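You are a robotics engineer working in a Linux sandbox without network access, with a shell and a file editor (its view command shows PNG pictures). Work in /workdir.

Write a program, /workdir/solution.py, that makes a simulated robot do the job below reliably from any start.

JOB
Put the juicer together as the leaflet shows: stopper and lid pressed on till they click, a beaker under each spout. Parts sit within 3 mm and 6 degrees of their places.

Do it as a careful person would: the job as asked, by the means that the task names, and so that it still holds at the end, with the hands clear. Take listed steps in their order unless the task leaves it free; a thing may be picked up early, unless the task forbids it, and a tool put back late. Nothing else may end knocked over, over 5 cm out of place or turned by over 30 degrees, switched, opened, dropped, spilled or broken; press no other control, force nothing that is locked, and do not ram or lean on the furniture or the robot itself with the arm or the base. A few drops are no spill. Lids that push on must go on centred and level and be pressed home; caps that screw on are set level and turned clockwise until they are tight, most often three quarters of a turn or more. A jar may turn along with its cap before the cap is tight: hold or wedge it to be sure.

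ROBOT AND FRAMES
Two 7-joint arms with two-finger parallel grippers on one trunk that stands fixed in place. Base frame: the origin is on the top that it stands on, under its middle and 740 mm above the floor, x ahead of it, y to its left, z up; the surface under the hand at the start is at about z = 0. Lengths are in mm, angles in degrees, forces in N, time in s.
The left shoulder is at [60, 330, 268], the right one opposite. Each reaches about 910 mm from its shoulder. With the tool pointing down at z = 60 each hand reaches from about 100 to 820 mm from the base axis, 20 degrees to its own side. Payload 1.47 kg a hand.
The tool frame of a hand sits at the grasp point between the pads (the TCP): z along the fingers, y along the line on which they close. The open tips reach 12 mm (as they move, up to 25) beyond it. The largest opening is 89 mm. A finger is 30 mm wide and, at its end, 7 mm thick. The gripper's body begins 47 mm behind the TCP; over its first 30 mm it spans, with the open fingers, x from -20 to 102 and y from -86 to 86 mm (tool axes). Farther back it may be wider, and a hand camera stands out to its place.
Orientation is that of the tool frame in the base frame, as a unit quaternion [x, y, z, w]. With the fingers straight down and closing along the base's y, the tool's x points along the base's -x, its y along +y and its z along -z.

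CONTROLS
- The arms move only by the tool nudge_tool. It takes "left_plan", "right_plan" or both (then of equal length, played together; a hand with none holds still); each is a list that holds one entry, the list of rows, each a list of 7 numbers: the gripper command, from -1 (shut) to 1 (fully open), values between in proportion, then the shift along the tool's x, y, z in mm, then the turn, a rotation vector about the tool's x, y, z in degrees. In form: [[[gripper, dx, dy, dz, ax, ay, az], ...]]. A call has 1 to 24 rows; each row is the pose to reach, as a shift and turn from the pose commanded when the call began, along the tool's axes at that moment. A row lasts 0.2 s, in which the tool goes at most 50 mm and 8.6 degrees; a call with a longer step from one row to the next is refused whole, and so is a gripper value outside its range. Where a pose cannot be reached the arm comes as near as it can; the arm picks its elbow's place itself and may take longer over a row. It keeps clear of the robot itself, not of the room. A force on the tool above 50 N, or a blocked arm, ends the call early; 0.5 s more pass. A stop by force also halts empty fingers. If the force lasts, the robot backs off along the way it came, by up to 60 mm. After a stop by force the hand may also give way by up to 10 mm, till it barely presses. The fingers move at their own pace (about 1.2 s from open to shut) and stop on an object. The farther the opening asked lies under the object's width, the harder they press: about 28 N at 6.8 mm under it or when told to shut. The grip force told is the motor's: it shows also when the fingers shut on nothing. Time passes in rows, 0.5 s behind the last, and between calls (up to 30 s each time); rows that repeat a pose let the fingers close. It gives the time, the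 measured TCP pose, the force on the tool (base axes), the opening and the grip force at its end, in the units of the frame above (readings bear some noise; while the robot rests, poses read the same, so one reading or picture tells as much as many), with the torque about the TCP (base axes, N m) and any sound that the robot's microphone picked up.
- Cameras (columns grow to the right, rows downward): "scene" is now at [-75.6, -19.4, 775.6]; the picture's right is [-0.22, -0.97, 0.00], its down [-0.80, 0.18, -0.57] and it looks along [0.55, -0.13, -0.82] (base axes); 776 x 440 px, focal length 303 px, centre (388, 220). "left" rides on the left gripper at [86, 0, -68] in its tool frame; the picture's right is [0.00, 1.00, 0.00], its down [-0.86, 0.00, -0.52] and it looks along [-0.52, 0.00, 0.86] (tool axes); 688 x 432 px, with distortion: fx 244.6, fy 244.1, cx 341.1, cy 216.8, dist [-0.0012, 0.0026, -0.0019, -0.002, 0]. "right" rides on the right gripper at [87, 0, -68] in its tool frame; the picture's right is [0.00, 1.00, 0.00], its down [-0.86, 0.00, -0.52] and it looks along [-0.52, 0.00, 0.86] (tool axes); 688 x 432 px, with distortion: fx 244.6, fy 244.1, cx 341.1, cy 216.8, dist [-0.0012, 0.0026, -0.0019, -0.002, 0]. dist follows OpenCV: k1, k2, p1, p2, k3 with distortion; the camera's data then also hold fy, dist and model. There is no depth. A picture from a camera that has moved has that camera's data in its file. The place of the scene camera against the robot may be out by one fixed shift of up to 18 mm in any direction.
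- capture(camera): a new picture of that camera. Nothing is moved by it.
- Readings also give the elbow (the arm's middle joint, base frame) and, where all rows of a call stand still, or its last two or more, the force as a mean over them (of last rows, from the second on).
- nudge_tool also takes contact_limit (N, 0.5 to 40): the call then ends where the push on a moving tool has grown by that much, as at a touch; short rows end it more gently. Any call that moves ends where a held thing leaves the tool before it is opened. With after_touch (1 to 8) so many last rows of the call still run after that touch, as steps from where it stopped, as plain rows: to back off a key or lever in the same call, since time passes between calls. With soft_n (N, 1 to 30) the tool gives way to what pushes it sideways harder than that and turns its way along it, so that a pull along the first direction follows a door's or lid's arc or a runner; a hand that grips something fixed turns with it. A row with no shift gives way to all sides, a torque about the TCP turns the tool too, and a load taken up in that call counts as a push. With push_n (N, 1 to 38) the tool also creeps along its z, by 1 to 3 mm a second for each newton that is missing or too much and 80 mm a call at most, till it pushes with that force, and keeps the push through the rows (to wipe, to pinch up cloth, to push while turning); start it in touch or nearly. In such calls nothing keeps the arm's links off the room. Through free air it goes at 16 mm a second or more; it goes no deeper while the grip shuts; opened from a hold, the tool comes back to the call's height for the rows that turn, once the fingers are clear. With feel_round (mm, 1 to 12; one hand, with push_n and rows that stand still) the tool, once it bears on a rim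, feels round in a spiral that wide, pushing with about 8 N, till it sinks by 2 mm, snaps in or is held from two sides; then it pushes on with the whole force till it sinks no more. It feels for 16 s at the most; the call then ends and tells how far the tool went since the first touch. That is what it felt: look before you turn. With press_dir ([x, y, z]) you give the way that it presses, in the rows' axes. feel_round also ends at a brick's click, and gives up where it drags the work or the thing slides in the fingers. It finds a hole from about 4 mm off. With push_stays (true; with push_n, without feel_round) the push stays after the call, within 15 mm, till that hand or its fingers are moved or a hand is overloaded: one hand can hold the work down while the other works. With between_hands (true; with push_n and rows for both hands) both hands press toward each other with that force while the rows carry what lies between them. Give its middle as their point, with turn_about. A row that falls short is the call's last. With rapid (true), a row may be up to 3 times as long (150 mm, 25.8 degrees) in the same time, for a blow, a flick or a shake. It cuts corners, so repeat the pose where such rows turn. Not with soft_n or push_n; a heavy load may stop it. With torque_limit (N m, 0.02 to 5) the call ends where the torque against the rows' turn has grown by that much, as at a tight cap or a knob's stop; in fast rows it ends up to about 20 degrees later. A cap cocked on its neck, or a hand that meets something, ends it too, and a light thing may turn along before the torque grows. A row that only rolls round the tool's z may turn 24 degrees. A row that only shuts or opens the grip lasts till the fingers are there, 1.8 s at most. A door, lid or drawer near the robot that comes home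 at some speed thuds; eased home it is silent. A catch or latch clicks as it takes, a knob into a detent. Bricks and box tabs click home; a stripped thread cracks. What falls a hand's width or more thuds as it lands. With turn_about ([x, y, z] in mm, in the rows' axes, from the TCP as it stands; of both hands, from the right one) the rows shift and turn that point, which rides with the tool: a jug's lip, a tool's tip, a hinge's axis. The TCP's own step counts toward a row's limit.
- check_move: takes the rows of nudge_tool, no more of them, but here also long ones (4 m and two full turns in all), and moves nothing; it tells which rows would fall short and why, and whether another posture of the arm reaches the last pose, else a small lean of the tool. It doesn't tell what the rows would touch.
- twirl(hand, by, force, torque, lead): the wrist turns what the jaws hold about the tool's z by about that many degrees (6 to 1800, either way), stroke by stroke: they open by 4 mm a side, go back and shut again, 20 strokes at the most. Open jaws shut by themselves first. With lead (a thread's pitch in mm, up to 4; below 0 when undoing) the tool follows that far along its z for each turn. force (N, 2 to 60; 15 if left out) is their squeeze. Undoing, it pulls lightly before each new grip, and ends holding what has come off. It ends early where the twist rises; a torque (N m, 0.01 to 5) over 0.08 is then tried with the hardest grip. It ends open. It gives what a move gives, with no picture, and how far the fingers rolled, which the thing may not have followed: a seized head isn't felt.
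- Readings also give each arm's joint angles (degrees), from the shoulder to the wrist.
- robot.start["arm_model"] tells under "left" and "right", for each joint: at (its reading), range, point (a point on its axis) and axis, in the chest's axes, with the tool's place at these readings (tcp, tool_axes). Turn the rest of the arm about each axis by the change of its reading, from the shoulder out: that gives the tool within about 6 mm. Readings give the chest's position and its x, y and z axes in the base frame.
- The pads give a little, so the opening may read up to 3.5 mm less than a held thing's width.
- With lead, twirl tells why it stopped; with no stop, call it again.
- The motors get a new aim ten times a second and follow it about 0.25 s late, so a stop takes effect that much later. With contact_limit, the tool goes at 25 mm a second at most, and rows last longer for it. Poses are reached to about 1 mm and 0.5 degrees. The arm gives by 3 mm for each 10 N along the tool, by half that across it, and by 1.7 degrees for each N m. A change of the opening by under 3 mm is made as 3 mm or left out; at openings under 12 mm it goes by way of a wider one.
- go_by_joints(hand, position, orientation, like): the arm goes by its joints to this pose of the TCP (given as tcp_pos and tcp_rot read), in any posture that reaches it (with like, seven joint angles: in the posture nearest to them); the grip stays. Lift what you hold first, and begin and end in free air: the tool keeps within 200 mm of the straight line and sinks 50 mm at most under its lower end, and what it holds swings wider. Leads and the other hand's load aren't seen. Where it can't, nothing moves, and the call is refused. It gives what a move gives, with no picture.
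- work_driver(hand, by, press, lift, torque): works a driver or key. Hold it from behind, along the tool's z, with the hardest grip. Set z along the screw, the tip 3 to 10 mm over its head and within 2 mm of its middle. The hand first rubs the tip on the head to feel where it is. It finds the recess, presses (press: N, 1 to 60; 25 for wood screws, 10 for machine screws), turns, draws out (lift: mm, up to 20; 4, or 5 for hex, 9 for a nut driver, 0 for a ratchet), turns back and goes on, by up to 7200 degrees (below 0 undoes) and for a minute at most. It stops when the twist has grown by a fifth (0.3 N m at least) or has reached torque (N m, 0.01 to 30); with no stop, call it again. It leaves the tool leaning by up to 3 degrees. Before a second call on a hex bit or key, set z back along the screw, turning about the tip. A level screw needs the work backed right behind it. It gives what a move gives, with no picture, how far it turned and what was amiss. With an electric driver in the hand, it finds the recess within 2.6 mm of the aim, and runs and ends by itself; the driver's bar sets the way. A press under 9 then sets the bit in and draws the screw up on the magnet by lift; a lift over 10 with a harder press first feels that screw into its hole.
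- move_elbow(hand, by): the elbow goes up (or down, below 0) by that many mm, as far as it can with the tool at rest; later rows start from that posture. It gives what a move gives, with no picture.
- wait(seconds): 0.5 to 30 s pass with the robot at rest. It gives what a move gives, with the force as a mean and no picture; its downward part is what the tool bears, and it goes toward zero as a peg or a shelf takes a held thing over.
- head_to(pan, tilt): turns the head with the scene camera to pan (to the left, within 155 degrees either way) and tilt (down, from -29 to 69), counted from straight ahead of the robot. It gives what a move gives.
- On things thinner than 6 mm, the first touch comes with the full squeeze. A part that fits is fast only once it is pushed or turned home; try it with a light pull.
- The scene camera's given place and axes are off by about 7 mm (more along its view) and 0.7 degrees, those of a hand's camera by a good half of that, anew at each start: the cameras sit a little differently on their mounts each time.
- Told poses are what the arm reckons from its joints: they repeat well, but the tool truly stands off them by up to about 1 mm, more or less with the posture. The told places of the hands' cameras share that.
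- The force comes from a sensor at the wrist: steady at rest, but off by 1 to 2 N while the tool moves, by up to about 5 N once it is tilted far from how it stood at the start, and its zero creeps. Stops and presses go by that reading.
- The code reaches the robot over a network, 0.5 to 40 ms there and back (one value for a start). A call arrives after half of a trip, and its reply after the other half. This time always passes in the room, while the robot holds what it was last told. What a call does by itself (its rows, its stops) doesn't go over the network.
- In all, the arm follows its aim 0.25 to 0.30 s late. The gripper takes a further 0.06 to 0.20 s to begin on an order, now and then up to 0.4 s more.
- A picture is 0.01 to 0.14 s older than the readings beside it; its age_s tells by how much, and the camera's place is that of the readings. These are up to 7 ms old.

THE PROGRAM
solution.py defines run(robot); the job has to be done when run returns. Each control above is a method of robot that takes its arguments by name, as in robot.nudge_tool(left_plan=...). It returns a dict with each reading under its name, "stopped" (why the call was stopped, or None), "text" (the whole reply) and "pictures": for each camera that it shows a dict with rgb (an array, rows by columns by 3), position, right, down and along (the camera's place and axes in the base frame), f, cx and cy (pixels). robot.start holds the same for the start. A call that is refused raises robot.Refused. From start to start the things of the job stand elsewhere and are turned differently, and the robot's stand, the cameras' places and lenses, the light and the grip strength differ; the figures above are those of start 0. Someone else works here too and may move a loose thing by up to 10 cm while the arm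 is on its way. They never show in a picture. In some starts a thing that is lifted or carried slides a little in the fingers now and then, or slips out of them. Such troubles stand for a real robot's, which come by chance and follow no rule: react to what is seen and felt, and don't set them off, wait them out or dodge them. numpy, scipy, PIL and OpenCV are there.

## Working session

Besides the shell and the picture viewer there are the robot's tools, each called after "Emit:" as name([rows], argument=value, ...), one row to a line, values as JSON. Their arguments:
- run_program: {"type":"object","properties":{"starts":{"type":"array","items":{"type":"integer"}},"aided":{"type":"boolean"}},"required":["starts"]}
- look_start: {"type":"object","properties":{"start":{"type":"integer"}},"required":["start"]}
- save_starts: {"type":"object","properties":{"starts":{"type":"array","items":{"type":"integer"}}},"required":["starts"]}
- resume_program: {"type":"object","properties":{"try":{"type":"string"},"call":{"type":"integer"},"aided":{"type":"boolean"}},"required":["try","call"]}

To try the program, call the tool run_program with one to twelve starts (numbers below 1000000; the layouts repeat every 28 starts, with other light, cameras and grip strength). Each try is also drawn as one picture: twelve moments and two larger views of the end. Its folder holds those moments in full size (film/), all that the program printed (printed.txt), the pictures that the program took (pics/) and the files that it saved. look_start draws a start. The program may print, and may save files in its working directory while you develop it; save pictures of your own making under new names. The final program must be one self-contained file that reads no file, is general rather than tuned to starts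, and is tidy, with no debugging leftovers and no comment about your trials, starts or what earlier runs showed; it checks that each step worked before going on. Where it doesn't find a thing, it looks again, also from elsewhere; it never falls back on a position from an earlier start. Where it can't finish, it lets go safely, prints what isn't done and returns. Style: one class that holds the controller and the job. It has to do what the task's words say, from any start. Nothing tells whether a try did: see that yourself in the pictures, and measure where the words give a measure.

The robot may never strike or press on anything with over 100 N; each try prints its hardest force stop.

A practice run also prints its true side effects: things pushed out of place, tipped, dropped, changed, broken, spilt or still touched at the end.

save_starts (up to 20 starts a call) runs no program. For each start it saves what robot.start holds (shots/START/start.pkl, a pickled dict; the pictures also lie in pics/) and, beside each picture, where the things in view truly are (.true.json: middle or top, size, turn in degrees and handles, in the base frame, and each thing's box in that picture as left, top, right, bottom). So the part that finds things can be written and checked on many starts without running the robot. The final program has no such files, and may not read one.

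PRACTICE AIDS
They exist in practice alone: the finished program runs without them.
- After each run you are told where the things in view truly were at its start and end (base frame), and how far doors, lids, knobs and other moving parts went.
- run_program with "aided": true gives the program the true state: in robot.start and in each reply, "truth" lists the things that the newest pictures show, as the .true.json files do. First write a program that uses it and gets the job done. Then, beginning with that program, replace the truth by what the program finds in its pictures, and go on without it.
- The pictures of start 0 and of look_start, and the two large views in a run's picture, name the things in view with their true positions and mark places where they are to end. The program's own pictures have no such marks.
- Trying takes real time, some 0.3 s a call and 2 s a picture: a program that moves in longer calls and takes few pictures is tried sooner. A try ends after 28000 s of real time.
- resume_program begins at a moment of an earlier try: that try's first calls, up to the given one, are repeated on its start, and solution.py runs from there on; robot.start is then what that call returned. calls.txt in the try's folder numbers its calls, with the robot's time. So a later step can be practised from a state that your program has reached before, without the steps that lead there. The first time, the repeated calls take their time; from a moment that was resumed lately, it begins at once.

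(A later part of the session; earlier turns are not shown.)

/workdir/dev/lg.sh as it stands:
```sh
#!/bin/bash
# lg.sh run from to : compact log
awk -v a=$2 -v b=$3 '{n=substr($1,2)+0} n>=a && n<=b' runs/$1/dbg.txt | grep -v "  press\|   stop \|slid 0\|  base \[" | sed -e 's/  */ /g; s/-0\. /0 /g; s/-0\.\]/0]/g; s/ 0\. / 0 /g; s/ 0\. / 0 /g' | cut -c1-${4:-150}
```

```bash
cd /workdir; cat src/c_vis.py
```

```text
# ---------------------------------------------------------------- pictures

def project(picture, camera, points):
    """Pixels of points; far outside the picture for what lies behind the camera."""
    local = (points - camera[:3, 3]) @ camera[:3, :3]
    depth = np.maximum(local[..., 2], 1e-3)
    x, y = np.clip(local[..., 0] / depth, -2, 2), np.clip(local[..., 1] / depth, -2, 2)
    k1, k2, p1, p2 = picture.dist[:4]
    r = x * x + y * y
    gain = 1 + k1 * r + k2 * r * r
    return np.stack([x * gain + 2 * p1 * x * y + p2 * (r + 2 * x * x),
                     y * gain + 2 * p2 * x * y + p1 * (r + 2 * y * y)], -1) * picture.focal + picture.centre


def sample(image, pixels, how=cv2.INTER_LINEAR):
    """Values of an image at a 1-D or 2-D array of pixels; zero outside."""
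    grid = np.asarray(pixels, np.float32)
    if grid.size == 0:
        return np.zeros(grid.shape[:-1] + image.shape[2:], np.float32)
    values = cv2.remap(image, grid if grid.ndim == 3 else grid[None], None, how)
    return values if grid.ndim == 3 else values[0]


def edge_field(image, floor):
    """Per pixel cos and sin of twice the edge normal's angle, near length one wherever an edge is."""
    gx, gy = (cv2.Sobel(image, cv2.CV_32F, *d, scale=1 / 8) for d in ((1, 0), (0, 1)))
    xx, yy, xy = (gx * gx).sum(2), (gy * gy).sum(2), (gx * gy).sum(2)
    return np.dstack([xx - yy, 2 * xy]) / (xx + yy + floor ** 2)[..., None]


def table_colour(pictures):
    """The table's colour as a camera gives it: that of most of the ground ahead of the robot."""
    ground = np.mgrid[120:460:10, -700:400:10, 0:1].reshape(3, -1).T
    pixels = []
    for picture in pictures:
        where = project(picture, camera_of(picture), ground)
        pixels.append(sample(picture.image, where[sample(picture.free, where) > 0.9]))
    pixels = np.vstack(pixels) + 8
    tint = np.log(pixels[:, ::2] / pixels[:, 1:2])
    alike = norm(tint - np.median(tint, 0)) < 0.04
    return np.percentile(pixels[alike], 65, axis=0) - 8


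def colour_maps(image, table):
    """How much each pixel looks like each of the COLOURS, judged against the table's own colour."""
    r, g, b = np.moveaxis(np.log((image + 8) / (table + 8)), 2, 0).astype(np.float32)
    glare = np.float32(9) * (image[..., 0] > 249)          # where red is cut off, it may be anything higher
    measures = (g, g), (r - g + glare, r - g), (b - g, b - g)
    return {name: np.min([np.clip(0.5 + np.minimum(most - low, high - least) / soft, 0, 1)
                          for (most, least), (low, high), soft in zip(measures, limits, (0.2, 0.04, 0.04))], 0)
            for name, limits in COLOURS.items()}


def develop(shot, hand, tool, gap, mount):
    """A picture with all that is needed to measure in it."""
    told = pose(shot['position'])
    told[:3, :3] = Rotation.from_matrix(np.array([shot['right'], shot['down'], shot['along']]).T).as_matrix()
    image = cv2.GaussianBlur(np.asarray(shot['rgb'], np.float32), (0, 0), 0.7)
    picture = Record(hand=hand, tool=tool, told=told, mount=mount, jitter=body(pose(), JITTER), image=image,
                     field=edge_field(image, 2.5), focal=np.array([shot['f'], shot.get('fy', shot['f'])]),
                     centre=np.array([shot['cx'], shot['cy']]), dist=shot.get('dist', [0] * 4))
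    picture.fingers = np.add(finger_boxes(gap), [-1.5, 1.5] * 3)
    picture.frame = np.zeros(image.shape[:2], np.float32)
    picture.frame[3:-18, 3:-3] = 1
    picture.free = picture.frame.copy()
    for box in picture.fingers:
        pixels = project(picture, camera_of(picture), carry(tool, corners(box)))
        cv2.fillConvexPoly(picture.free, cv2.convexHull(pixels.astype(np.int32)), 0)
    return picture


def camera_of(picture):
    return picture.told @ picture.mount.pose @ picture.jitter.pose


# ---------------------------------------------------------------- outlines

def body(frame, spread, kind=None):
    """Something whose pose is measured."""
    thing = Record(kind=kind, pose=frame, riders=[], edges=None, pressed=False, clicked=False)
    believe(thing, frame, spread)
    return thing


def put(thing, frame):
    """Moves a thing in thought, with all that rides on it."""
    for rider in thing.riders:
        rider.pose = frame @ inverse(thing.pose) @ rider.pose
    thing.pose = frame.copy()


def believe(thing, frame, spread, about=np.eye(4)):
    """Sets where a thing is thought to be, and how far off that may be in a frame of its own."""
    axes, origin = about[:3, :3].T, about[:3, 3]
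    change = np.block([[axes, axes @ np.radians(np.cross(np.eye(3), origin)).T], [0 * axes, axes]])
    put(thing, frame)
    thing.prior = thing.pose
    thing.certainty = change.T @ np.diag(np.array(spread, float) ** -2) @ change
    if thing.kind in GRIPS and thing.kind not in PERIOD:
        thing.certainty[5, 5] += 100


def stand(thing, frame, spread):
    """The same, with the doubt given in the base's axes about the thing's middle."""
    believe(thing, frame, spread, level_axes(frame, middle(thing.kind, frame)))


def outline(kind, eye):
    """Points, tangents and lengths along all edges of a part that an eye might see, in the part's frame."""
    shape = SHAPES[kind]
    pieces = []
    for x, y, radius, z in shape.rings:
        points = circle(radius, z, x, y, int(np.clip(radius * 1.2, 20, 72)))
        pieces.append((points, (np.roll(points, 1, 0) - np.roll(points, -1, 0)) / 2))
    lines = list(shape.lines)
    for x, y, r0, z0, r1, z1 in shape.walls:
        if abs(z1 - z0) > 9:
            facing = (r0 + (r1 - r0) * (eye[2] - z0) / (z1 - z0)) / np.hypot(eye[0] - x, eye[1] - y)
            for side in (-1, 1) if abs(facing) < 1 else ():
                angle = np.arctan2(eye[1] - y, eye[0] - x) + side * np.arccos(facing)
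                lines.append([(x + r * np.cos(angle), y + r * np.sin(angle), z) for r, z in ((r0, z0), (r1, z1))])
    for start, end in np.array(lines, float).reshape(-1, 2, 3):
        count = int(np.clip(norm(end - start) / 4, 2, 12))
        step = (end - start) / count
        pieces.append((start + np.outer(np.arange(count) + 0.5, step), np.tile(step, (count, 1))))
    return tuple(np.vstack(column) for column in zip(*pieces))


def behind_boxes(boxes, points, eye):
    """Whether any of some boxes stands between points and an eye."""
    boxes, ray = np.reshape(boxes, (-1, 1, 6)), eye - points + 1e-9
    near, far = np.sort([(boxes[..., i::2] - points) / ray for i in (0, 1)], 0)
    return (far.min(2) > np.maximum(near.max(2), 0)).any(0)


def hidden(kind, points, eye):
    """Whether a part stands between points and an eye, all in the part's frame."""
    shape = SHAPES[kind]
    ray = (eye - points) / norm(eye - points)[:, None]
    start = points + 1.5 * ray
    x, y, r0, z0, r1, z1 = np.reshape(shape.walls, (-1, 6)).T[:, :, None]
    slope = (r1 - r0) / np.where(z1 == z0, 1e-3, z1 - z0)
    px, py = start[:, 0] - x, start[:, 1] - y
    radius, growth = r0 + slope * (start[:, 2] - z0), slope * ray[:, 2]
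    a = ray[:, 0] ** 2 + ray[:, 1] ** 2 - growth ** 2
    b = px * ray[:, 0] + py * ray[:, 1] - radius * growth
    blocked = behind_boxes(shape.boxes, start, eye)
    with np.errstate(all='ignore'):
        root = np.sqrt(b * b - a * (px * px + py * py - radius ** 2))
        for reach in ((root - b) / a, (-root - b) / a):
            share = (start[:, 2] + reach * ray[:, 2] - z0) / np.where(z1 == z0, 1e-3, z1 - z0)
            blocked |= ((reach > 0) & (share >= 0) & (share <= 1)).any(0)
    return blocked


def screened(points, eye, things):
    """Whether any of some things stands between points and an eye."""
    blocked, centre = np.zeros(len(points), bool), points.sum(0) / max(len(points), 1)
    for thing in things:
        if not blocked.all() and norm(np.cross(thing.pose[:3, 3] - eye, centre - eye)) < 300 * norm(centre - eye):
            back = inverse(thing.pose)
            blocked[~blocked] = hidden(thing.kind, carry(back, points[~blocked]), carry(back, eye[None])[0])
    return blocked


def in_sight(picture, thing, points, others):
    """Which points of a thing show in a picture."""
    if thing.kind == 'fingers':
        return np.ones(len(points), bool)
    camera = camera_of(picture)
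    world = carry(thing.pose, points)
    eye, back = camera[:3, 3], inverse(picture.tool)
    seen = sample(picture.frame, project(picture, camera, world)) > 0.9
    seen &= ~behind_boxes(picture.fingers, carry(back, world), carry(back, eye[None])[0])
    seen[seen] = ~screened(world[seen], eye, [thing] + [other for other in others if other is not thing])
    return seen


def edges_in_sight(picture, thing, others):
    """The edge pieces of a thing and its riders that show in a picture, in the thing's frame."""
    if thing.edges:
        return thing.edges
    pieces = []
    for member in [thing] + thing.riders:
        points, steps = outline(member.kind, (inverse(member.pose) @ camera_of(picture))[:3, 3])
        seen, place = in_sight(picture, member, points, others), inverse(thing.pose) @ member.pose
        pieces.append((carry(place, points[seen]), steps[seen] @ place[:3, :3].T))
    return tuple(np.vstack(column) for column in zip(*pieces))


def trace(picture, frame, points, steps):
    """Pixels, normals and pixel lengths of edge pieces for one pose or several."""
    camera = camera_of(picture)
    pixels = project(picture, camera, carry(frame, points))
    along = project(picture, camera, carry(frame, points + 0.1 * steps)) - pixels
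    length = norm(along) + 1e-9
    return pixels, along[..., ::-1] * [-1, 1] / length[..., None], 10 * length


def aligned(picture, pixels, normals):
    """From -1 to 1: whether the picture has an edge across these normals."""
    field = sample(picture.field, pixels)
    return field[..., 0] * (2 * normals[..., 0] ** 2 - 1) + field[..., 1] * 2 * normals.prod(-1)


def agreement(picture, thing, others, frames):
    """How well a thing's edges and colours would fit a picture at each of several poses near its own.

    The fit runs up to one. With it comes the length of edge, in pixels, that it is judged by.
    """
    points, steps = edges_in_sight(picture, thing, others)
    if len(points) < 8:
        return np.zeros(len(frames)), 0
    pixels, normals, length = trace(picture, frames, points, steps)
    length = np.minimum(length.mean(0), 6)
    edges = aligned(picture, pixels, normals) @ length / length.sum()
    colours = [np.ones((len(frames), 1))]
    if thing.kind in SOLIDS and not thing.riders and carry(thing.pose, part_points(thing.kind))[:, 2].min() < 4:
        for name, spots in SHAPES[thing.kind].spots:
            spots = carry(frames, spots[in_sight(picture, thing, spots, others)])
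            colours.append(sample(picture.colours[name], project(picture, camera_of(picture), spots)))
    return edges * (0.4 + 0.6 * np.hstack(colours).mean(1)), length.sum()


def fits(pictures, thing, others, frames):
    """The same for several pictures; those that show much of the thing count most."""
    total, weights = np.zeros(len(frames)), 1e-6
    for picture in pictures:
        fit, weight = agreement(picture, thing, others, frames)
        total, weights = total + fit * weight ** 2, weights + weight ** 2
    return total / weights, np.sqrt(weights)


def fit_of(pictures, thing, others):
    return fits(pictures, thing, others, thing.pose[None])[0][0]


def best_shift(pictures, thing, others, roam):
    """The thing's pose, shifted level by up to some mm to where it fits pictures best; the fit; its weight."""
    frames = upright(*np.mgrid[-roam:roam:11j, -roam:roam:11j].reshape(2, -1)) @ thing.pose
    fit, weight = fits(pictures, thing, others, frames)
    return frames[fit.argmax()], fit.max(), weight


def match(picture, thing, others, reach):
    """Pairs the thing's edges with the picture's, within some pixels."""
    points, steps = edges_in_sight(picture, thing, others)
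    pixels, normals, length = trace(picture, thing.pose, points, steps)
    offsets = np.arange(-reach - 1, reach + 1.1, 0.25)
    values = sample(picture.image, pixels[:, None] + normals[:, None] * offsets[:, None], cv2.INTER_CUBIC)
    slope, offsets = norm(values[:, 4:] - values[:, :-4]), offsets[3:-3]
    before, here, after = slope[:, :-2], slope[:, 1:-1], slope[:, 2:]
    merit = (here >= before) * (here > after) * (here > 3) * here / (here + 12) * np.exp(-(offsets / reach) ** 2)
    best = np.arange(len(points)), merit.argmax(1)
    bend = np.minimum(before[best] - 2 * here[best] + after[best], -1e-6)
    offset = offsets[best[1]] + np.clip(0.125 * (before[best] - after[best]) / bend, -0.25, 0.25)
    found = pixels + normals * offset[:, None]
    weight = (merit[best] > 0) * np.maximum(aligned(picture, found, normals), 0) ** 2 * np.minimum(length / 6, 1)
    keep = weight > 0.02
    return points[keep], found[keep], normals[keep], weight[keep]


def edges_as_seen(picture, thing, others):
    """A thing's edge pieces, each moved to where a picture shows it. They hold as long as it is seen from there."""
    points, found, normals, weight = match(picture, thing, others, 2.5)
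    camera = inverse(thing.pose) @ camera_of(picture)
    scale = carry(inverse(camera), points)[:, 2:] / picture.focal
    shifts, steps = found - project(picture, camera, points), 6 * weight[:, None] * normals[:, ::-1] * (1, -1)
    return points + (shifts * scale) @ camera[:3, :2].T, (steps * scale) @ camera[:3, :2].T


def levers(frame, points, pulls):
    """How residuals change with a small shift and turn of their points about a frame."""
    return np.hstack([pulls @ frame[:3, :3], np.radians(np.cross(points - frame[:3, 3], pulls) @ frame[:3, :3])])


def adjust(pairs, reach, cameras):
    """Moves things, and if asked the cameras too, till matched edges meet. Gives what is then sure of each."""
    moving = [thing for _, thing, _ in pairs]
    if cameras:
        moving += [picture.mount for picture, _, _ in pairs] + [picture.jitter for picture, _, _ in pairs]
    moving = list({id(thing): thing for thing in moving}.values())
    slot = {id(thing): np.arange(6) + 6 * i for i, thing in enumerate(moving)}
    for _ in range(3):
        normal = linalg.block_diag(*[thing.certainty for thing in moving])
        push = -normal @ np.concatenate([twist(inverse(thing.prior) @ thing.pose) for thing in moving])
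        for picture, thing, (points, found, normals, weight) in pairs:
            camera, world = camera_of(picture), carry(thing.pose, points)
            error = ((project(picture, camera, world) - found) * normals).sum(1)
            local = (world - camera[:3, 3]) @ camera[:3, :3]
            pulls = normals * picture.focal / local[:, 2:]
            pulls = np.c_[pulls, -(pulls * local[:, :2]).sum(1) / local[:, 2]] @ camera[:3, :3].T
            rows, index = levers(thing.pose, world, pulls), slot[id(thing)]
            if cameras:
                rows = np.hstack([rows, np.tile(-levers(camera, world, pulls), 2)])
                index = np.r_[index, slot[id(picture.mount)], slot[id(picture.jitter)]]
            weighted = rows.T * weight / (1 + (3 * error / reach) ** 2)
            normal[np.ix_(index, index)] += weighted @ rows
            push[index] -= weighted @ error
        doubt = inverse(normal)
        for thing, step in zip(moving, (doubt @ push).reshape(-1, 2, 3)):
            put(thing, thing.pose @ pose(*step))
    return {key: inverse(doubt[np.ix_(index, index)]) for key, index in slot.items()}


def refine(sightings, others=(), reaches=(3, 2, 1.5), cameras=False):
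    """Fits things to pictures, given as (picture, thing). What is learnt about the cameras is kept."""
    for reach in reaches:
        pairs = [(picture, thing, match(picture, thing, others, reach)) for picture, thing in sightings]
        certainty = adjust(pairs, reach, cameras)
    for picture, _ in sightings if cameras else ():
        picture.mount.prior, picture.mount.certainty = picture.mount.pose, certainty[id(picture.mount)]


def hunt(pictures, thing, others, frame, spread, about, count=800):
    """Finds a thing that may be well off a pose, by trying many poses round and between the best. Gives the fit."""
    random, moves = np.random.default_rng(0), np.zeros((1, 6))
    put(thing, frame)
    for scale in (1.3, 0.5, 0.25, 0.12, 0.06, 0.03):
        first, second = moves[random.integers(len(moves), size=(2, count))]
        tried = first + (second - first) * random.normal(0, 0.7, (count, 1))
        moves = np.vstack([moves, tried + random.normal(0, scale, (count, 6)) * spread])
        frames = frame @ about @ pose(moves[:, :3], moves[:, 3:]) @ inverse(about)
        order = np.argsort(-fits(pictures, thing, others, frames)[0] + 0.004 * ((moves / spread) ** 2).sum(1))
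        moves = moves[order[:30]]
        put(thing, frames[order[0]])
    believe(thing, thing.pose, np.multiply(spread, 0.5), about)
    refine([(picture, thing) for picture in pictures], others, (2, 1.5))
    return fit_of(pictures, thing, others)


def turn_by_tab(pictures, thing):
    """Turns a lid till its red tab is where pictures show it."""
    if thing.kind == 'lid':
        frames = thing.pose @ upright(y=-14) @ upright(yaw=np.arange(-12, 12.1, 0.2)) @ upright(y=14)
        tab = carry(frames, np.mgrid[-4.5:4.5:7j, 68:74:3j, 22:23].reshape(3, -1).T)
        red = np.mean([sample(picture.colours['red'], project(picture, camera_of(picture), tab)).mean(1)
                       for picture in pictures], 0)
        if red.max() > 0.5 / len(pictures):
            put(thing, frames[int(np.median(np.flatnonzero(red > 0.9 * red.max())))])
            thing.prior = thing.pose


def set_true(pictures):
    """Finds how a camera sits on its hand from the open fingers in its pictures."""
    still = Record(**vars(pictures[0]))
    still.image = np.median([picture.image for picture in pictures], 0).astype(np.float32)
    still.field, still.jitter = edge_field(still.image, 6), body(pose(), [0.001] * 6)
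    fingers = body(still.tool, FINGERS, 'fingers')
    shifts = pose(np.mgrid[-12:12:25j, -12:12:25j, -16:16:17j].reshape(3, -1).T)
    fit, _ = agreement(still, fingers, [], still.told @ inverse(shifts) @ inverse(still.told) @ still.tool)
    still.mount.pose = shifts[fit.argmax()]
    refine([(still, fingers)], reaches=(4, 3, 2), cameras=True)


# ---------------------------------------------------------------- finding parts

def mark_map(picture, kind, xs, ys):
    """On a level grid: how much a picture shows the mark of a part, and what that counts for."""
    height, radius, colour, spot = MARKS[kind]
    step, camera = xs[1] - xs[0], camera_of(picture)
    grid = np.stack(np.broadcast_arrays(xs[:, None], ys, float(height)), -1)
    pixels = project(picture, camera, grid)
    free = sample(picture.free, pixels)
    field = edge_field(sample(picture.image, pixels), 2.5) * free[..., None]
    span = int(radius / step) + 4
    across, along = np.mgrid[-span:span + 1, -span:span + 1] * step
    angle = 2 * np.arctan2(across, along)

    def round_about(values, ring, factor=1):
        kernel = np.exp(-((np.hypot(across, along) - ring) / step) ** 2)
        return cv2.filter2D(values, -1, kernel * factor / kernel.sum(), borderType=cv2.BORDER_CONSTANT)

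    seen = round_about(free, radius)
    edges = round_about(field[..., 0], radius, np.cos(angle)) + round_about(field[..., 1], radius, np.sin(angle))
    tint = round_about(sample(picture.colours[colour], pixels) * free, spot) / np.maximum(round_about(free, spot), 0.5)
    nearness = np.minimum(400 / norm(grid - camera[:3, 3]), 1.3)
    return np.maximum(edges, 0) / np.maximum(seen, 0.5) * tint, np.maximum(2 * seen - 1, 0) * nearness ** 4


def spot(pictures, kind, area, count):
    """The likeliest places of a part in an area (x from, to, y from, to)."""
    xs, ys = np.arange(area[0], area[1], 2.0), np.arange(area[2], area[3], 2.0)
    total, weight = np.zeros((2, len(xs), len(ys)))
    for picture in pictures:
        near = abs(ys - picture.told[1, 3]) < 560
        if near.sum() > 20:
            score, counts = mark_map(picture, kind, xs, ys[near])
            total[:, near] += counts * cv2.GaussianBlur(cv2.dilate(score, np.ones((3, 3))), (0, 0), 1)
            weight[:, near] += counts
    score = total / (weight + 0.25)
    peaks = np.argwhere((score == ndimage.maximum_filter(score, 15)) & (score > max(0.03, 0.25 * score.max())))
    return [(xs[i], ys[j]) for i, j in sorted(peaks, key=lambda peak: -score[tuple(peak)])[:count]]


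def size_up(pictures, kind, x, y, others):
    """A part stood at a place and turned to fit the best pictures of it, with its fit and those sightings."""
    thing = body(upright(x, y), STANDING, kind)
    near = [picture for picture in pictures if norm(picture.told[:3, 3] - [x, y, 0]) < 720]
    tried = [(picture, *best_shift([picture], thing, others, 7)) for picture in near]
    tried = [(picture, body(frame, STANDING, kind), weight) for picture, frame, _, weight in tried if weight > 25]
    tried.sort(key=lambda entry: -entry[2])
    yaw, thing.fit, thing.views = 0, 0, []
    if kind in PERIOD and tried:
        yaws = np.arange(0, PERIOD[kind], 2.5).reshape(-1, 6)
        fits = np.zeros(yaws.shape)
        for picture, view, weight in tried[:4]:
            for row, some in zip(fits, yaws):
                view.pose = view.prior @ upright(yaw=some.mean())
                row += weight * agreement(picture, view, others, view.prior @ upright(yaw=some))[0]
        yaw = yaws.flat[fits.argmax()]
    total = 1e-6
    for picture, view, _ in tried:
        view.pose = view.prior @ upright(yaw=yaw)
        view.pose, fit, weight = best_shift([picture], view, others, 3)
        thing.views.append((picture, view, fit))
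        thing.fit, total = thing.fit + fit * weight ** 2, total + weight ** 2
    thing.fit /= total
    believe(thing, upright(x, y, 0, yaw), STANDING)
    return thing


def settle(things, others, cameras):
    """Fits newly spotted things to all the pictures in which they showed well, and judges each anew."""
    good = [(picture, thing, view) for thing in things for picture, view, fit in thing.views if fit >= 0.6 * thing.fit]
    if good:
        pairs = [(picture, thing, match(picture, view, [other for other in others if other is not thing], 2))
                 for picture, thing, view in good]
        adjust(pairs, 15, cameras)
        adjust(pairs, 4, cameras)
        refine([(picture, thing) for picture, thing, _ in good], others, (2, 1.5), cameras)
    for thing in things:
        thing.fit = fit_of([picture for picture, _, _ in thing.views], thing, others)


def size_up_holder(pictures, place, others):
    pictures = [picture for picture in pictures if norm(picture.told[:2, 3] - place) < 600]
    thing = body(upright(*place), STANDING, 'holder')
    thing.fit = hunt(pictures, thing, others, thing.pose, (6, 6, 0.01, 0.01, 0.01, 25), pose(), 300)
    return thing


def sheet_fit(pictures, frames, inset):
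    """For leaflets standing at some poses: how much whiter it is some mm inside their edges than outside."""
    rims = [np.vstack([streak((0, step - 210, step), (0, 210 - step, step), 12)]
                      + [streak((0, side * (210 - step), 20), (0, side * (210 - step), 280), 8) for side in (-1, 1)])
            for step in (inset, -inset)]
    rims = [carry(frames.reshape(-1, 4, 4) @ LEANING, rim) for rim in rims]
    total, seen = 0, 1
    for picture in pictures:
        inner, outer = (project(picture, camera_of(picture), rim) for rim in rims)
        free, white = sample(picture.free, inner) * sample(picture.free, outer), picture.colours['white']
        total, seen = total + (free * (sample(white, inner) - sample(white, outer))).sum(1), seen + free.sum(1)
    return (total / seen).reshape(frames.shape[:-2])


def find_leaflets(pictures):
    """The sheets that lean at the back of the table."""
    frames, leaflets = upright(*np.mgrid[400:620:8, -800:800:8]), []
    fit = sheet_fit(pictures, frames, 8)
    for frame in frames[(fit == ndimage.maximum_filter(fit, 60)) & (fit > 0.25)]:
        for inset in (5, 3, 2):
            near = frame @ upright(*inset * np.mgrid[-2:2:9j, -2:2:9j, 0:1, -0.6:0.6:7j].reshape(4, -1))
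            frame = near[sheet_fit(pictures, near, inset).argmax()]
        leaflets.append(body(frame @ LEANING, KNOWN, 'leaflet'))
    return leaflets


def strays(pictures, heights, things):
    """Places where the map has bare table but pictures show something lying, the largest first."""
    ground = np.moveaxis(np.mgrid[GROUND], 0, -1)
    views, covered = 0, 0
    for picture in pictures:
        camera = camera_of(picture)
        pixels = project(picture, camera, np.dstack([ground, np.full(heights.shape, 10)]))
        seen = (sample(picture.free, pixels) > 0.9) & (norm(ground - camera[:2, 3]) < 1.4 * camera[2, 3])
        views, covered = views + seen, covered + seen * (sample(picture.colours['table'], pixels) < 0.5)
    new = (views >= 2) & (covered > 0.7 * views) & ndimage.binary_erosion(heights == 0) & ~footprints(things, 8)
    labels, count = ndimage.label(ndimage.binary_dilation(new, iterations=2))
    blobs = sorted((ground[new & (labels == number + 1)] for number in range(count)), key=len, reverse=True)
    return [blob.mean(0) for blob in blobs if len(blob) > 1]


def size_up_lying(pictures, kind, place, others):
    """A part laid at a place in the way that fits the nearest pictures best."""
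    pictures = sorted(pictures, key=lambda picture: norm(picture.told[:2, 3] - place))[:4]
    tried = []
    for rest in lying_poses(kind):
        for yaw in range(0, 360 if tilt_of(rest) < 170 else 1, 8):
            thing = body(upright(*place, 0, yaw) @ rest, STANDING, kind)
            thing.pose, thing.fit, _ = best_shift(pictures, thing, others, 14)
            tried.append(thing)
    tried = sorted(tried, key=lambda thing: -thing.fit)[:4]
    for thing in tried:
        about = level_axes(thing.pose, middle(kind, thing.pose))
        thing.fit = hunt(pictures, thing, others, thing.pose, np.multiply(STANDING, 0.4), about, 150)
    return max(tried, key=lambda thing: thing.fit)


def footprints(things, margin):
    """The cells of the map that things stand on, or nearly."""
    ground = np.moveaxis(np.mgrid[GROUND], 0, -1)
    points = np.stack([np.dstack([ground, np.full(ground.shape[:2], z)]) for z in (5, 25, 55)])
    return np.any([ndimage.binary_fill_holes(distance(points, thing.kind, thing.pose).min(0) < margin)
                   for thing in things], 0)


def carve(heights, picture):
    """Lowers a map of how high things may stand to where a camera saw the bare table past them."""
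    grid, camera = np.moveaxis(np.mgrid[GROUND], 0, -1), camera_of(picture)
    bare = cv2.erode(cv2.medianBlur(picture.colours['table'], 3) * picture.free, np.ones((3, 3)))
    for z in range(0, CLUTTER_TOP, 10):
        near = norm(grid - camera[:2, 3]) < 1.6 * (camera[2, 3] - z)
        pixels = project(picture, camera, np.dstack([grid, np.full(heights.shape, z)]))
        heights[near & (heights > z) & (sample(bare, pixels) > 0.5)] = z


def clutter_room(heights):
    """The distance from the clutter on a map, on a grid of 10 mm; below zero inside."""
    tops = ndimage.grey_dilation(ndimage.median_filter(heights, 3), 3)
    free = np.arange(0, 400, 10) > np.where(tops > 0, np.minimum(tops + 20, CLUTTER_TOP), -1)[..., None]
    inside = np.maximum(ndimage.distance_transform_edt(~free) - 1, 0)
    return (10 * (ndimage.distance_transform_edt(free) - inside)).astype(np.float32)
```

```bash
cd /workdir; cat dev/dbg.py; cat dev/t19.py; cat dev/ed.py
```

```text
import os, time, pickle, sys
os.environ['OMP_NUM_THREADS']='1'
cv2.setNumThreads(1)
np.set_printoptions(precision=1,suppress=True,linewidth=200,legacy='1.25')
class D:
    n=0; t0=time.time(); pics=[]; land=[]; fails=0; out=None; stages=[]
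    def log(*a):
        D.out=D.out or open('dbg.txt','w'); print(f'[{D.n}]',*a,file=D.out,flush=True)
    def call(j,c,a):
        D.n+=1; r=j.reading
        if r.get('stopped') and 'as much as was asked' not in r['stopped']: D.log('STOPPED',c,r['stopped'],j.tool(j.hand)[:3,3])
        if r.get('heard'): D.log('heard',r['heard'])
    def route(h,c,legs):
        if c>25: D.log("route",h,round(c,1),legs and [(len(l.joints),round(float(l.room.min()))) for l in legs])
    def landed(j,h,q=None):
        e=twist(j.tool(h)@inverse(j.aim[h])); e[:3]=j.tool(h)[:3,3]-j.aim[h][:3,3]; D.land.append((D.n,h,q is not None,e,j.joints(h),j.reading[h+'_contact_force'],j.tool(h)))
        if norm(e[:2])>2.5 or (q is not None and abs(q-j.joints(h)).max()>20): D.log('LANDED',h,e,j.joints(h),q)
    def look(j,p,reply):
        D.n+=1; p.n=D.n; p.gap=j.gap(p.hand)
        D.pics.append(dict(n=D.n,hand=p.hand,tool=p.tool,gap=p.gap,mount=p.mount.pose.copy(),things=[(t.kind,t.pose.copy()) for t in j.things()],held=j.held and (j.held.part.kind,j.held.place.copy(),j.held.pinch),table=j.table.get(p.hand),truth=reply.get("truth")))
    def note(p,kind,frame,tag,fit):
        next(e for e in D.pics if e['n']==p.n).setdefault('fits',[]).append((kind,frame.copy(),tag,fit))
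    def tracked(j,p,t,before,fit,w):
        D.log('track',t.kind+'+'*bool(t.riders),p.hand[0],f'[{p.n}] fit {fit:.2f} w {w:.0f}',twist(inverse(before)@t.pose)); D.note(p,t.kind,t.pose,'track',fit)
    def held(j,p,exp,tag,f):
        h=j.held; D.log('held',h.part.kind,f'gap {p.gap} {tag} {f:.2f}',twist(inverse(exp@h.pinch)@h.seen.pose@h.pinch)); D.note(p,h.part.kind,h.seen.pose,tag,f)
    def show(t): return f'{t.fit:.2f}@{middle(t.kind,t.pose)}t{tilt_of(t.pose):.0f}'
    def recognised(j,part,c): D.log('recognise',part.kind,*map(D.show,c))
    def measured(j,part,places):
        e=inverse(seat(j.goal))@part.pose; D.log('sits',part.kind,len(places),e[:3,3],f'tilt {tilt_of(e):.1f} turn {yaw_of(e):.1f}')
    def surveyed(j,c):
        D.log('survey wall',j.wall,{h:twist(m.pose) for h,m in j.mounts.items()})
        for t in j.things():
            if t in () or any(t is x for x in c): D.log('    ',t.kind,D.show(t),round(float(yaw_of(t.pose)),1),'next',[round(float(x.fit),2) for x in c if x.kind==t.kind and not any(x is y for y in j.things())])
        for t in j.leaflets: D.log('    ',t.kind,t.pose[:2,3],round(float(yaw_of(t.pose)),1))
        pickle.dump((j.heights,j.wall,[(t.kind,t.pose) for t in j.things()],j.arms),open(f'map{j.tours}.pkl','wb'))
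    def trouble(j,t):
        D.fails+=1; D.log('TROUBLE',t); D.save()
        if D.fails>MAXFAIL: raise SystemError('too many troubles')
    def save(): pickle.dump((D.pics,D.land),open('log.pkl','wb'))
    def stage(j,s):
        D.log('== done',s,'clock',j.reading['clock'],'real',round(time.time()-D.t0),'cpu',round(time.process_time())); D.save()
        D.log('   base',j.base.pose[:2,3],round(float(yaw_of(j.base.pose)),2))
        if s==STOPAFTER: raise SystemError('stop')
MAXFAIL=5; STOPAFTER=None
_run=run
def run(robot):
    try: _run(robot)
    except SystemError as e: print('ABORT',e)
    finally: D.save()
from t13 import *
def state(run,n):
    P,L=pickle.load(open(f'/workdir/runs/{run}/log.pkl','rb')); e=[p for p in P if p['n']<=n][-1]
    j=fake(int(run.split('start')[1])%28); T=[body(f,STANDING,k) for k,f in e['things']]
    j.base=[t for t in T if t.kind=='base'][0]; j.leaflets=[t for t in T if t.kind=='leaflet']; j.loose=without(T,j.base,*j.leaflets)
    j.heights,j.wall,_,j.arms=pickle.load(open(f'/workdir/runs/{run}/map1.pkl','rb')); j.room=clutter_room(j.heights)
    return j,e,L
if __name__=='__main__':
    j,e,L=state('016_start62',556)
    for l in L:
        if 553<=l[0]<=567:
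            R=rooms(j,'right',l[6][None],hand_points(56),j.things()); print(l[0],l[6][:3,3],np.array(l[4]),l[5],{k:round(float(v[0])) for k,v in R.items() if v[0]<25})
    mont([overlay(runpic('016_start62',n),[j.base],full=True,size=688,draw=False) for n in (555,561,569,595)])
A,B,C,J=('/workdir/src/'+f for f in ('a_geom.py','b_model.py','c_vis.py','d_job.py'))
def sub(f,a,b):
    s=open(f).read(); assert s.count(a)==1,(f,a,s.count(a)); open(f,'w').write(s.replace(a,b))
def cut(f,a,z,b):
    s=open(f).read(); assert s.count(a)==1,(f,a,s.count(a)); i=s.index(a); k=s.index(z,i+1); open(f,'w').write(s[:i]+b+s[k:])
```

```bash
cd /workdir; dev/lg.sh 018_start63 0 60 170 | head -40; echo ....; dev/lg.sh 018_start63 300 600 200 | grep -v "^\[[0-9]*\] held\|track" | head -80; cat runs/018_start63/printed.txt | tail -20
```

```text
[30] recognise holder 0.17@[ 70.3 -305.5 8. ]t0 0.17@[ 88.8 -337.9 8. ]t0 0.15@[ 60.4 -380.8 8. ]t0
[30] survey wall 745 {'right': array([0 , 3.6, -1.8, 0.2, 0.1, 0.3]), 'left': array([-3.3, 2. , -1.5, -0.1, 0 , 0.2])}
[30] base 0.80@[ 199.6 -489.7 99. ]t0 125.8 next []
[30] strainer 0.85@[ 418.6 -345.1 42.5]t0 -0.0 next []
[30] stopper 0.83@[ 453.9 -518.7 13. ]t0 -0.0 next []
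[30] beaker 0.82@[ 478.9 -146.2 50. ]t0 -0.0 next [0.18, 0.18, 0.16, 0.15]
[30] auger 0.72@[ 189.2 -103.8 49. ]t0 -0.0 next [0.29, 0.24, 0.21]
[30] cage 0.72@[ 253.5 -292.9 35.5]t0 161.7 next [0.25, 0.24, 0.18]
[30] pusher 0.69@[ 377.1 -105.9 39. ]t0 -0.0 next [0.22, 0.4, 0.42]
[30] beaker 0.65@[ 300.9 -1026.1 50. ]t0 0.0 next [0.18, 0.18, 0.16, 0.15]
[30] bowl 0.65@[ 218.2 -783.3 31. ]t0 120.6 next [0.32, 0.04, 0.16]
[30] lid 0.63@[ 463.4 -833.5 57.5]t0 -114.4 next [0.26, 0.15]
[30] leaflet [547.5 295. ] 0.0
[30] leaflet [ 547. -221.] -2.6
[30] shift 10 []
[30] built in strainer 2 2
[30] built in stopper 4 4
[30] built in beaker 0 0
[30] built in auger 0 0
[30] built in cage 0 0
[30] built in pusher 1 0
[30] built in lid 11 11
[30] plan bowl taking [ 11.2 313.2] setting [ 0 311.7]
[30] -> right 11.2 lean 0 True
[37] track bowl r [37] fit 0.65 w 1718 [ 0.7 0.7 0 0 0 -0.6]
[40] track bowl r [40] fit 0.60 w 1748 [ 0.5 -0.1 0 0 0 0 ]
[45] held bowl gap 5.8 first 0.92 [ 0.3 0.2 0.3 -0.3 -0.7 0.3]
[49] held bowl gap 5.8 steady 0.58 [0 -0.2 0.5 -0.8 0 0.2]
[49] held bowl gap 5.8 SLID 0.82 [ 0 0 0.1 -1.4 0.1 0.2]
[49] carry bowl 0.1 turn 0 [ 0 0 38.] [ 0 0 38.]
[53] held bowl gap 5.8 steady 0.78 [ 0.1 0.1 -0.2 -0.3 -0.1 0 ]
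[53] track base r [53] fit 0.77 w 924 [ 0.3 -0.3 0 0 0 -0.1]
[58] set bowl short [ 0.5 0 0.4] [-0.4, 0.0, -1.2]
....
[300] LANDED right [ 2.3 1.6 0.3 0.2 -0.1 0.1] [ 19.5 -20.2 -3. 171.8 -20.1 66.2 -13.2] None
[309] sits beaker 2 [-2.8 -3.7 0 ] tilt 0.0 turn 0.0
[309] push right 9.0 [-4.7 0.1]
[327] sits beaker 2 [-3.2 1.5 0 ] tilt 0.0 turn 0.0
[327] push right 105.1 [-0.6 3.5]
[327] plan beaker taking [212.7 311.1] setting [215.9 306.3]
[327] push starts [(15, 219), (16, 210), (17, 211), (18, 3), (18, 214), (20, 1), (20, 5), (22, 1)]
[327] -> right 216.7 lean -60 False
[327] TROUBLE no hand can bring the beaker to its place
[334] recognise beaker 0.14@[ 110.4 -331.5 50. ]t0 0.10@[ 81.5 -398.6 50. ]t0 0.10@[ 52.6 -400.2 50. ]t0 0.00@[ 113. -710.6 27.1]t88 0.27@[ 127.9 -393.9 27.1]t88 0.38@[-18.7 80.2 27.1]t88
[366] recognise holder 0.18@[ 71.9 -303.9 8. ]t0 0.18@[ 49.5 -381.8 8. ]t0 0.12@[ 10.5 -338.9 8. ]t0 0.02@[ 205.6 -605.4 8. ]t0
[366] survey wall 745 {'right': array([0 , 3.6, -1.8, 0.2, 0.1, 0.3]), 'left': array([-3.3, 2. , -1.5, -0.1, 0 , 0.2])}
[366] beaker 0.67@[ 300.9 -1025.8 50. ]t0 -0.0 next [0.15, 0.21, 0.14, 0.17, 0.12, 0.22, 0.17]
[366] beaker 0.46@[ 107.4 -472.6 27.1]t88 -62.1 next [0.15, 0.21, 0.14, 0.17, 0.12, 0.22, 0.17]
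[366] leaflet [547. 295.] 0.0
[366] leaflet [ 546.9 -220.5] -2.4
[366] plan beaker taking [215.4 314.2] setting [215.9 306.3]
[366] push starts []
[366] -> right 443.1 lean -45 True
[366] TROUBLE no hand can bring the beaker to its place
[378] recognise beaker 0.08@[ 40.7 -386.9 50. ]t0 0.14@[ -2.5 -349.6 50. ]t0 0.09@[ 62.7 -239.7 50. ]t0 0.35@[ 106.9 -108.9 27.1]t88 0.24@[ 443.7 -440.9 27.1]t88 0.41@[ 137.2 -429.3 27.1]t88
[406] LANDED left [ 3.9 -5.7 -1.3 1.5 -0.4 0 ] [-55.2 21.7 -1.5 60.7 0 96.1 33.4] [-57.1 25. 0 55.1 0 99.9 32.9]
[407] STOPPED go_by_joints stopped (left hand): the force on the tool passed its limit at 58 N (the readings are from after the stop); the commanded pose is now the measured one [365.4 805.9 395.7]
[407] LANDED left [115.4 -34.1 -4.3 -1. -4.9 174.8] [-55.9 18.4 -1.3 66.3 -0.6 92.2 27.8] [ -69.6 17. 0 66.8 0 96.2 -159.6]
[412] recognise holder 0.24@[ 56.4 -392.7 8. ]t0 0.23@[ 68.1 -302.4 8. ]t0 0.20@[ 95.4 -325.9 8. ]t0
[412] survey wall 745 {'right': array([0 , 3.6, -1.8, 0.2, 0.1, 0.3]), 'left': array([-3.3, 2. , -1.5, -0.1, 0 , 0.2])}
[412] beaker 0.62@[ 301.2 -1026.5 50. ]t0 -0.0 next [0.21, 0.2, 0.12, 0.11, 0.22, 0.2, 0.31]
[412] leaflet [ 547.5 -221.5] -2.6
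[412] leaflet [547.5 295.5] 0.0
[412] leaflet [548.4 37.5] 0.6
[412] plan beaker taking [ 10.6 316.2] setting [215.9 306.3]
[412] push starts []
[412] -> right 228.6 lean -60 True
[412] TROUBLE no hand can bring the beaker to its place
[412] recognise beaker
[416] LANDED right [ 0.9 0.9 -0.7 -0.2 0.2 0.1] [-37.1 -2.4 20.1 89.5 0.5 92.8 12.9] [-15.1 -2.3 -1.5 89.6 -0.1 92.8 13.4]
[430] route left 33.4 [(11, 70), (91, 9), (10, 52)]
[431] feeling [234.6 681.4 449.7] 8.8
[432] feeling [259.9 668.4 448.8] 8.8
[433] feeling [284.2 653.6 447.9] 8.8
[434] feeling [307.4 637.1 447. ] 8.8
[435] feeling [329.3 618.9 446.1] 8.8
[436] feeling [350. 599.1 445.2] 8.8
[437] feeling [369.2 577.9 444.4] 8.8
[438] feeling [386.8 555.3 443.5] 8.8
[439] feeling [402.7 531.4 442.6] 8.8
[440] feeling [417. 506.4 441.7] 8.8
[441] feeling [429.3 480.4 440.8] 8.8
[442] feeling [439.8 453.5 439.9] 8.8
[443] feeling [448.4 425.9 439. ] 8.8
[444] feeling [454.9 397.7 438.1] 8.8
[445] feeling [459.4 369. 437.2] 8.8
[446] feeling [461.8 340.1 436.3] 8.8
[447] feeling [462. 311. 435.4] 8.8
[448] feeling [460.2 281.9 434.5] 8.8
[449] feeling [456.3 253. 433.6] 8.8
[450] feeling [450.3 224.4 432.7] 8.8
[451] feeling [442.2 196.2 431.8] 8.8
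[452] feeling [432.1 168.7 430.9] 8.8
[453] feeling [420. 142. 430.] 8.8
[470] recognise holder 0.20@[ 96.5 -339.5 8. ]t0 0.22@[ 77.7 -333.6 8. ]t0 0.12@[ -4.4 -362.9 8. ]t0
[470] survey wall 745 {'right': array([0 , 3.6, -1.8, 0.2, 0.1, 0.3]), 'left': array([-3.3, 2. , -1.5, -0.1, 0 , 0.2])}
[470] beaker 0.65@[ 300.5 -1027.2 50. ]t0 -0.0 next [0.19, 0.18, 0.15, 0.14, 0.3, 0.23]
[470] beaker 0.51@[ 65.2 -426.9 27.1]t88 102.9 next [0.19, 0.18, 0.15, 0.14, 0.3, 0.23]
[470] leaflet [547.5 295. ] 0.0
[470] leaflet [ 547. -220.5] -2.8
[470] plan beaker taking [214. 306.4] setting [216.6 306.3]
[470] push starts []
[470] -> right 448.7 lean -45 True
[470] TROUBLE no hand can bring the beaker to its place
[482] recognise beaker 0.13@[ 35.9 -374.1 50. ]t0 0.15@[ 46.1 -306.6 50. ]t0 0.15@[ 55. -289.8 50. ]t0 0.00@[ 306.1 -499.2 27.1]t88 0.25@[ 73.3 -29.7 27.1]t88 0.14@[ 401.3 -144.4 27.1]t88
[517] recognise holder 0.20@[ 65.8 -290.1 8. ]t0 0.09@[ 41.8 -391.2 8. ]t0 0.12@[ 75.2 -351.6 8. ]t0
[517] survey wall 745 {'right': array([0 , 3.6, -1.8, 0.2, 0.1, 0.3]), 'left': array([-3.3, 2. , -1.5, -0.1, 0 , 0.2])}
[517] beaker 0.64@[ 300.8 -1026.3 50. ]t0 -0.0 next [0.08, 0.21, 0.12, 0.16, 0.07, 0.23, 0.17]
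[517] beaker 0.43@[ 107.5 -473.1 27.1]t88 -63.0 next [0.08, 0.21, 0.12, 0.16, 0.07, 0.23, 0.17]
[517] leaflet [547. 295.] 0.0
[517] leaflet [ 546.9 -220.5] -2.8
[517] leaflet [549. 30.5] 0.4
[517] plan beaker taking [213.5 314.2] setting [215.9 306.3]
[517] push starts []
beaker: no hand can bring the beaker to its place
beaker: no hand can bring the beaker to its place
A view is left out: the left arm did not get there: None
A view is left out: the left arm did not get there: stopped (left hand): the force on the tool passed its limit at 58 N (the readings are from after the stop); the commanded pose is now the measured one
beaker: no hand can bring the beaker to its place
beaker: no hand can bring the beaker to its place
beaker: no hand can bring the beaker to its place
A view is left out: the left arm did not get there: None
A view is left out: the left arm did not get there: stopped (left hand): the force on the tool passed its limit at 61 N (the readings are from after the stop); the commanded pose is now the measured one
beaker: no hand can bring the beaker to its place
beaker: no hand can bring the beaker to its place
beaker: no hand can bring the beaker to its place
ABORT too many troubles
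```

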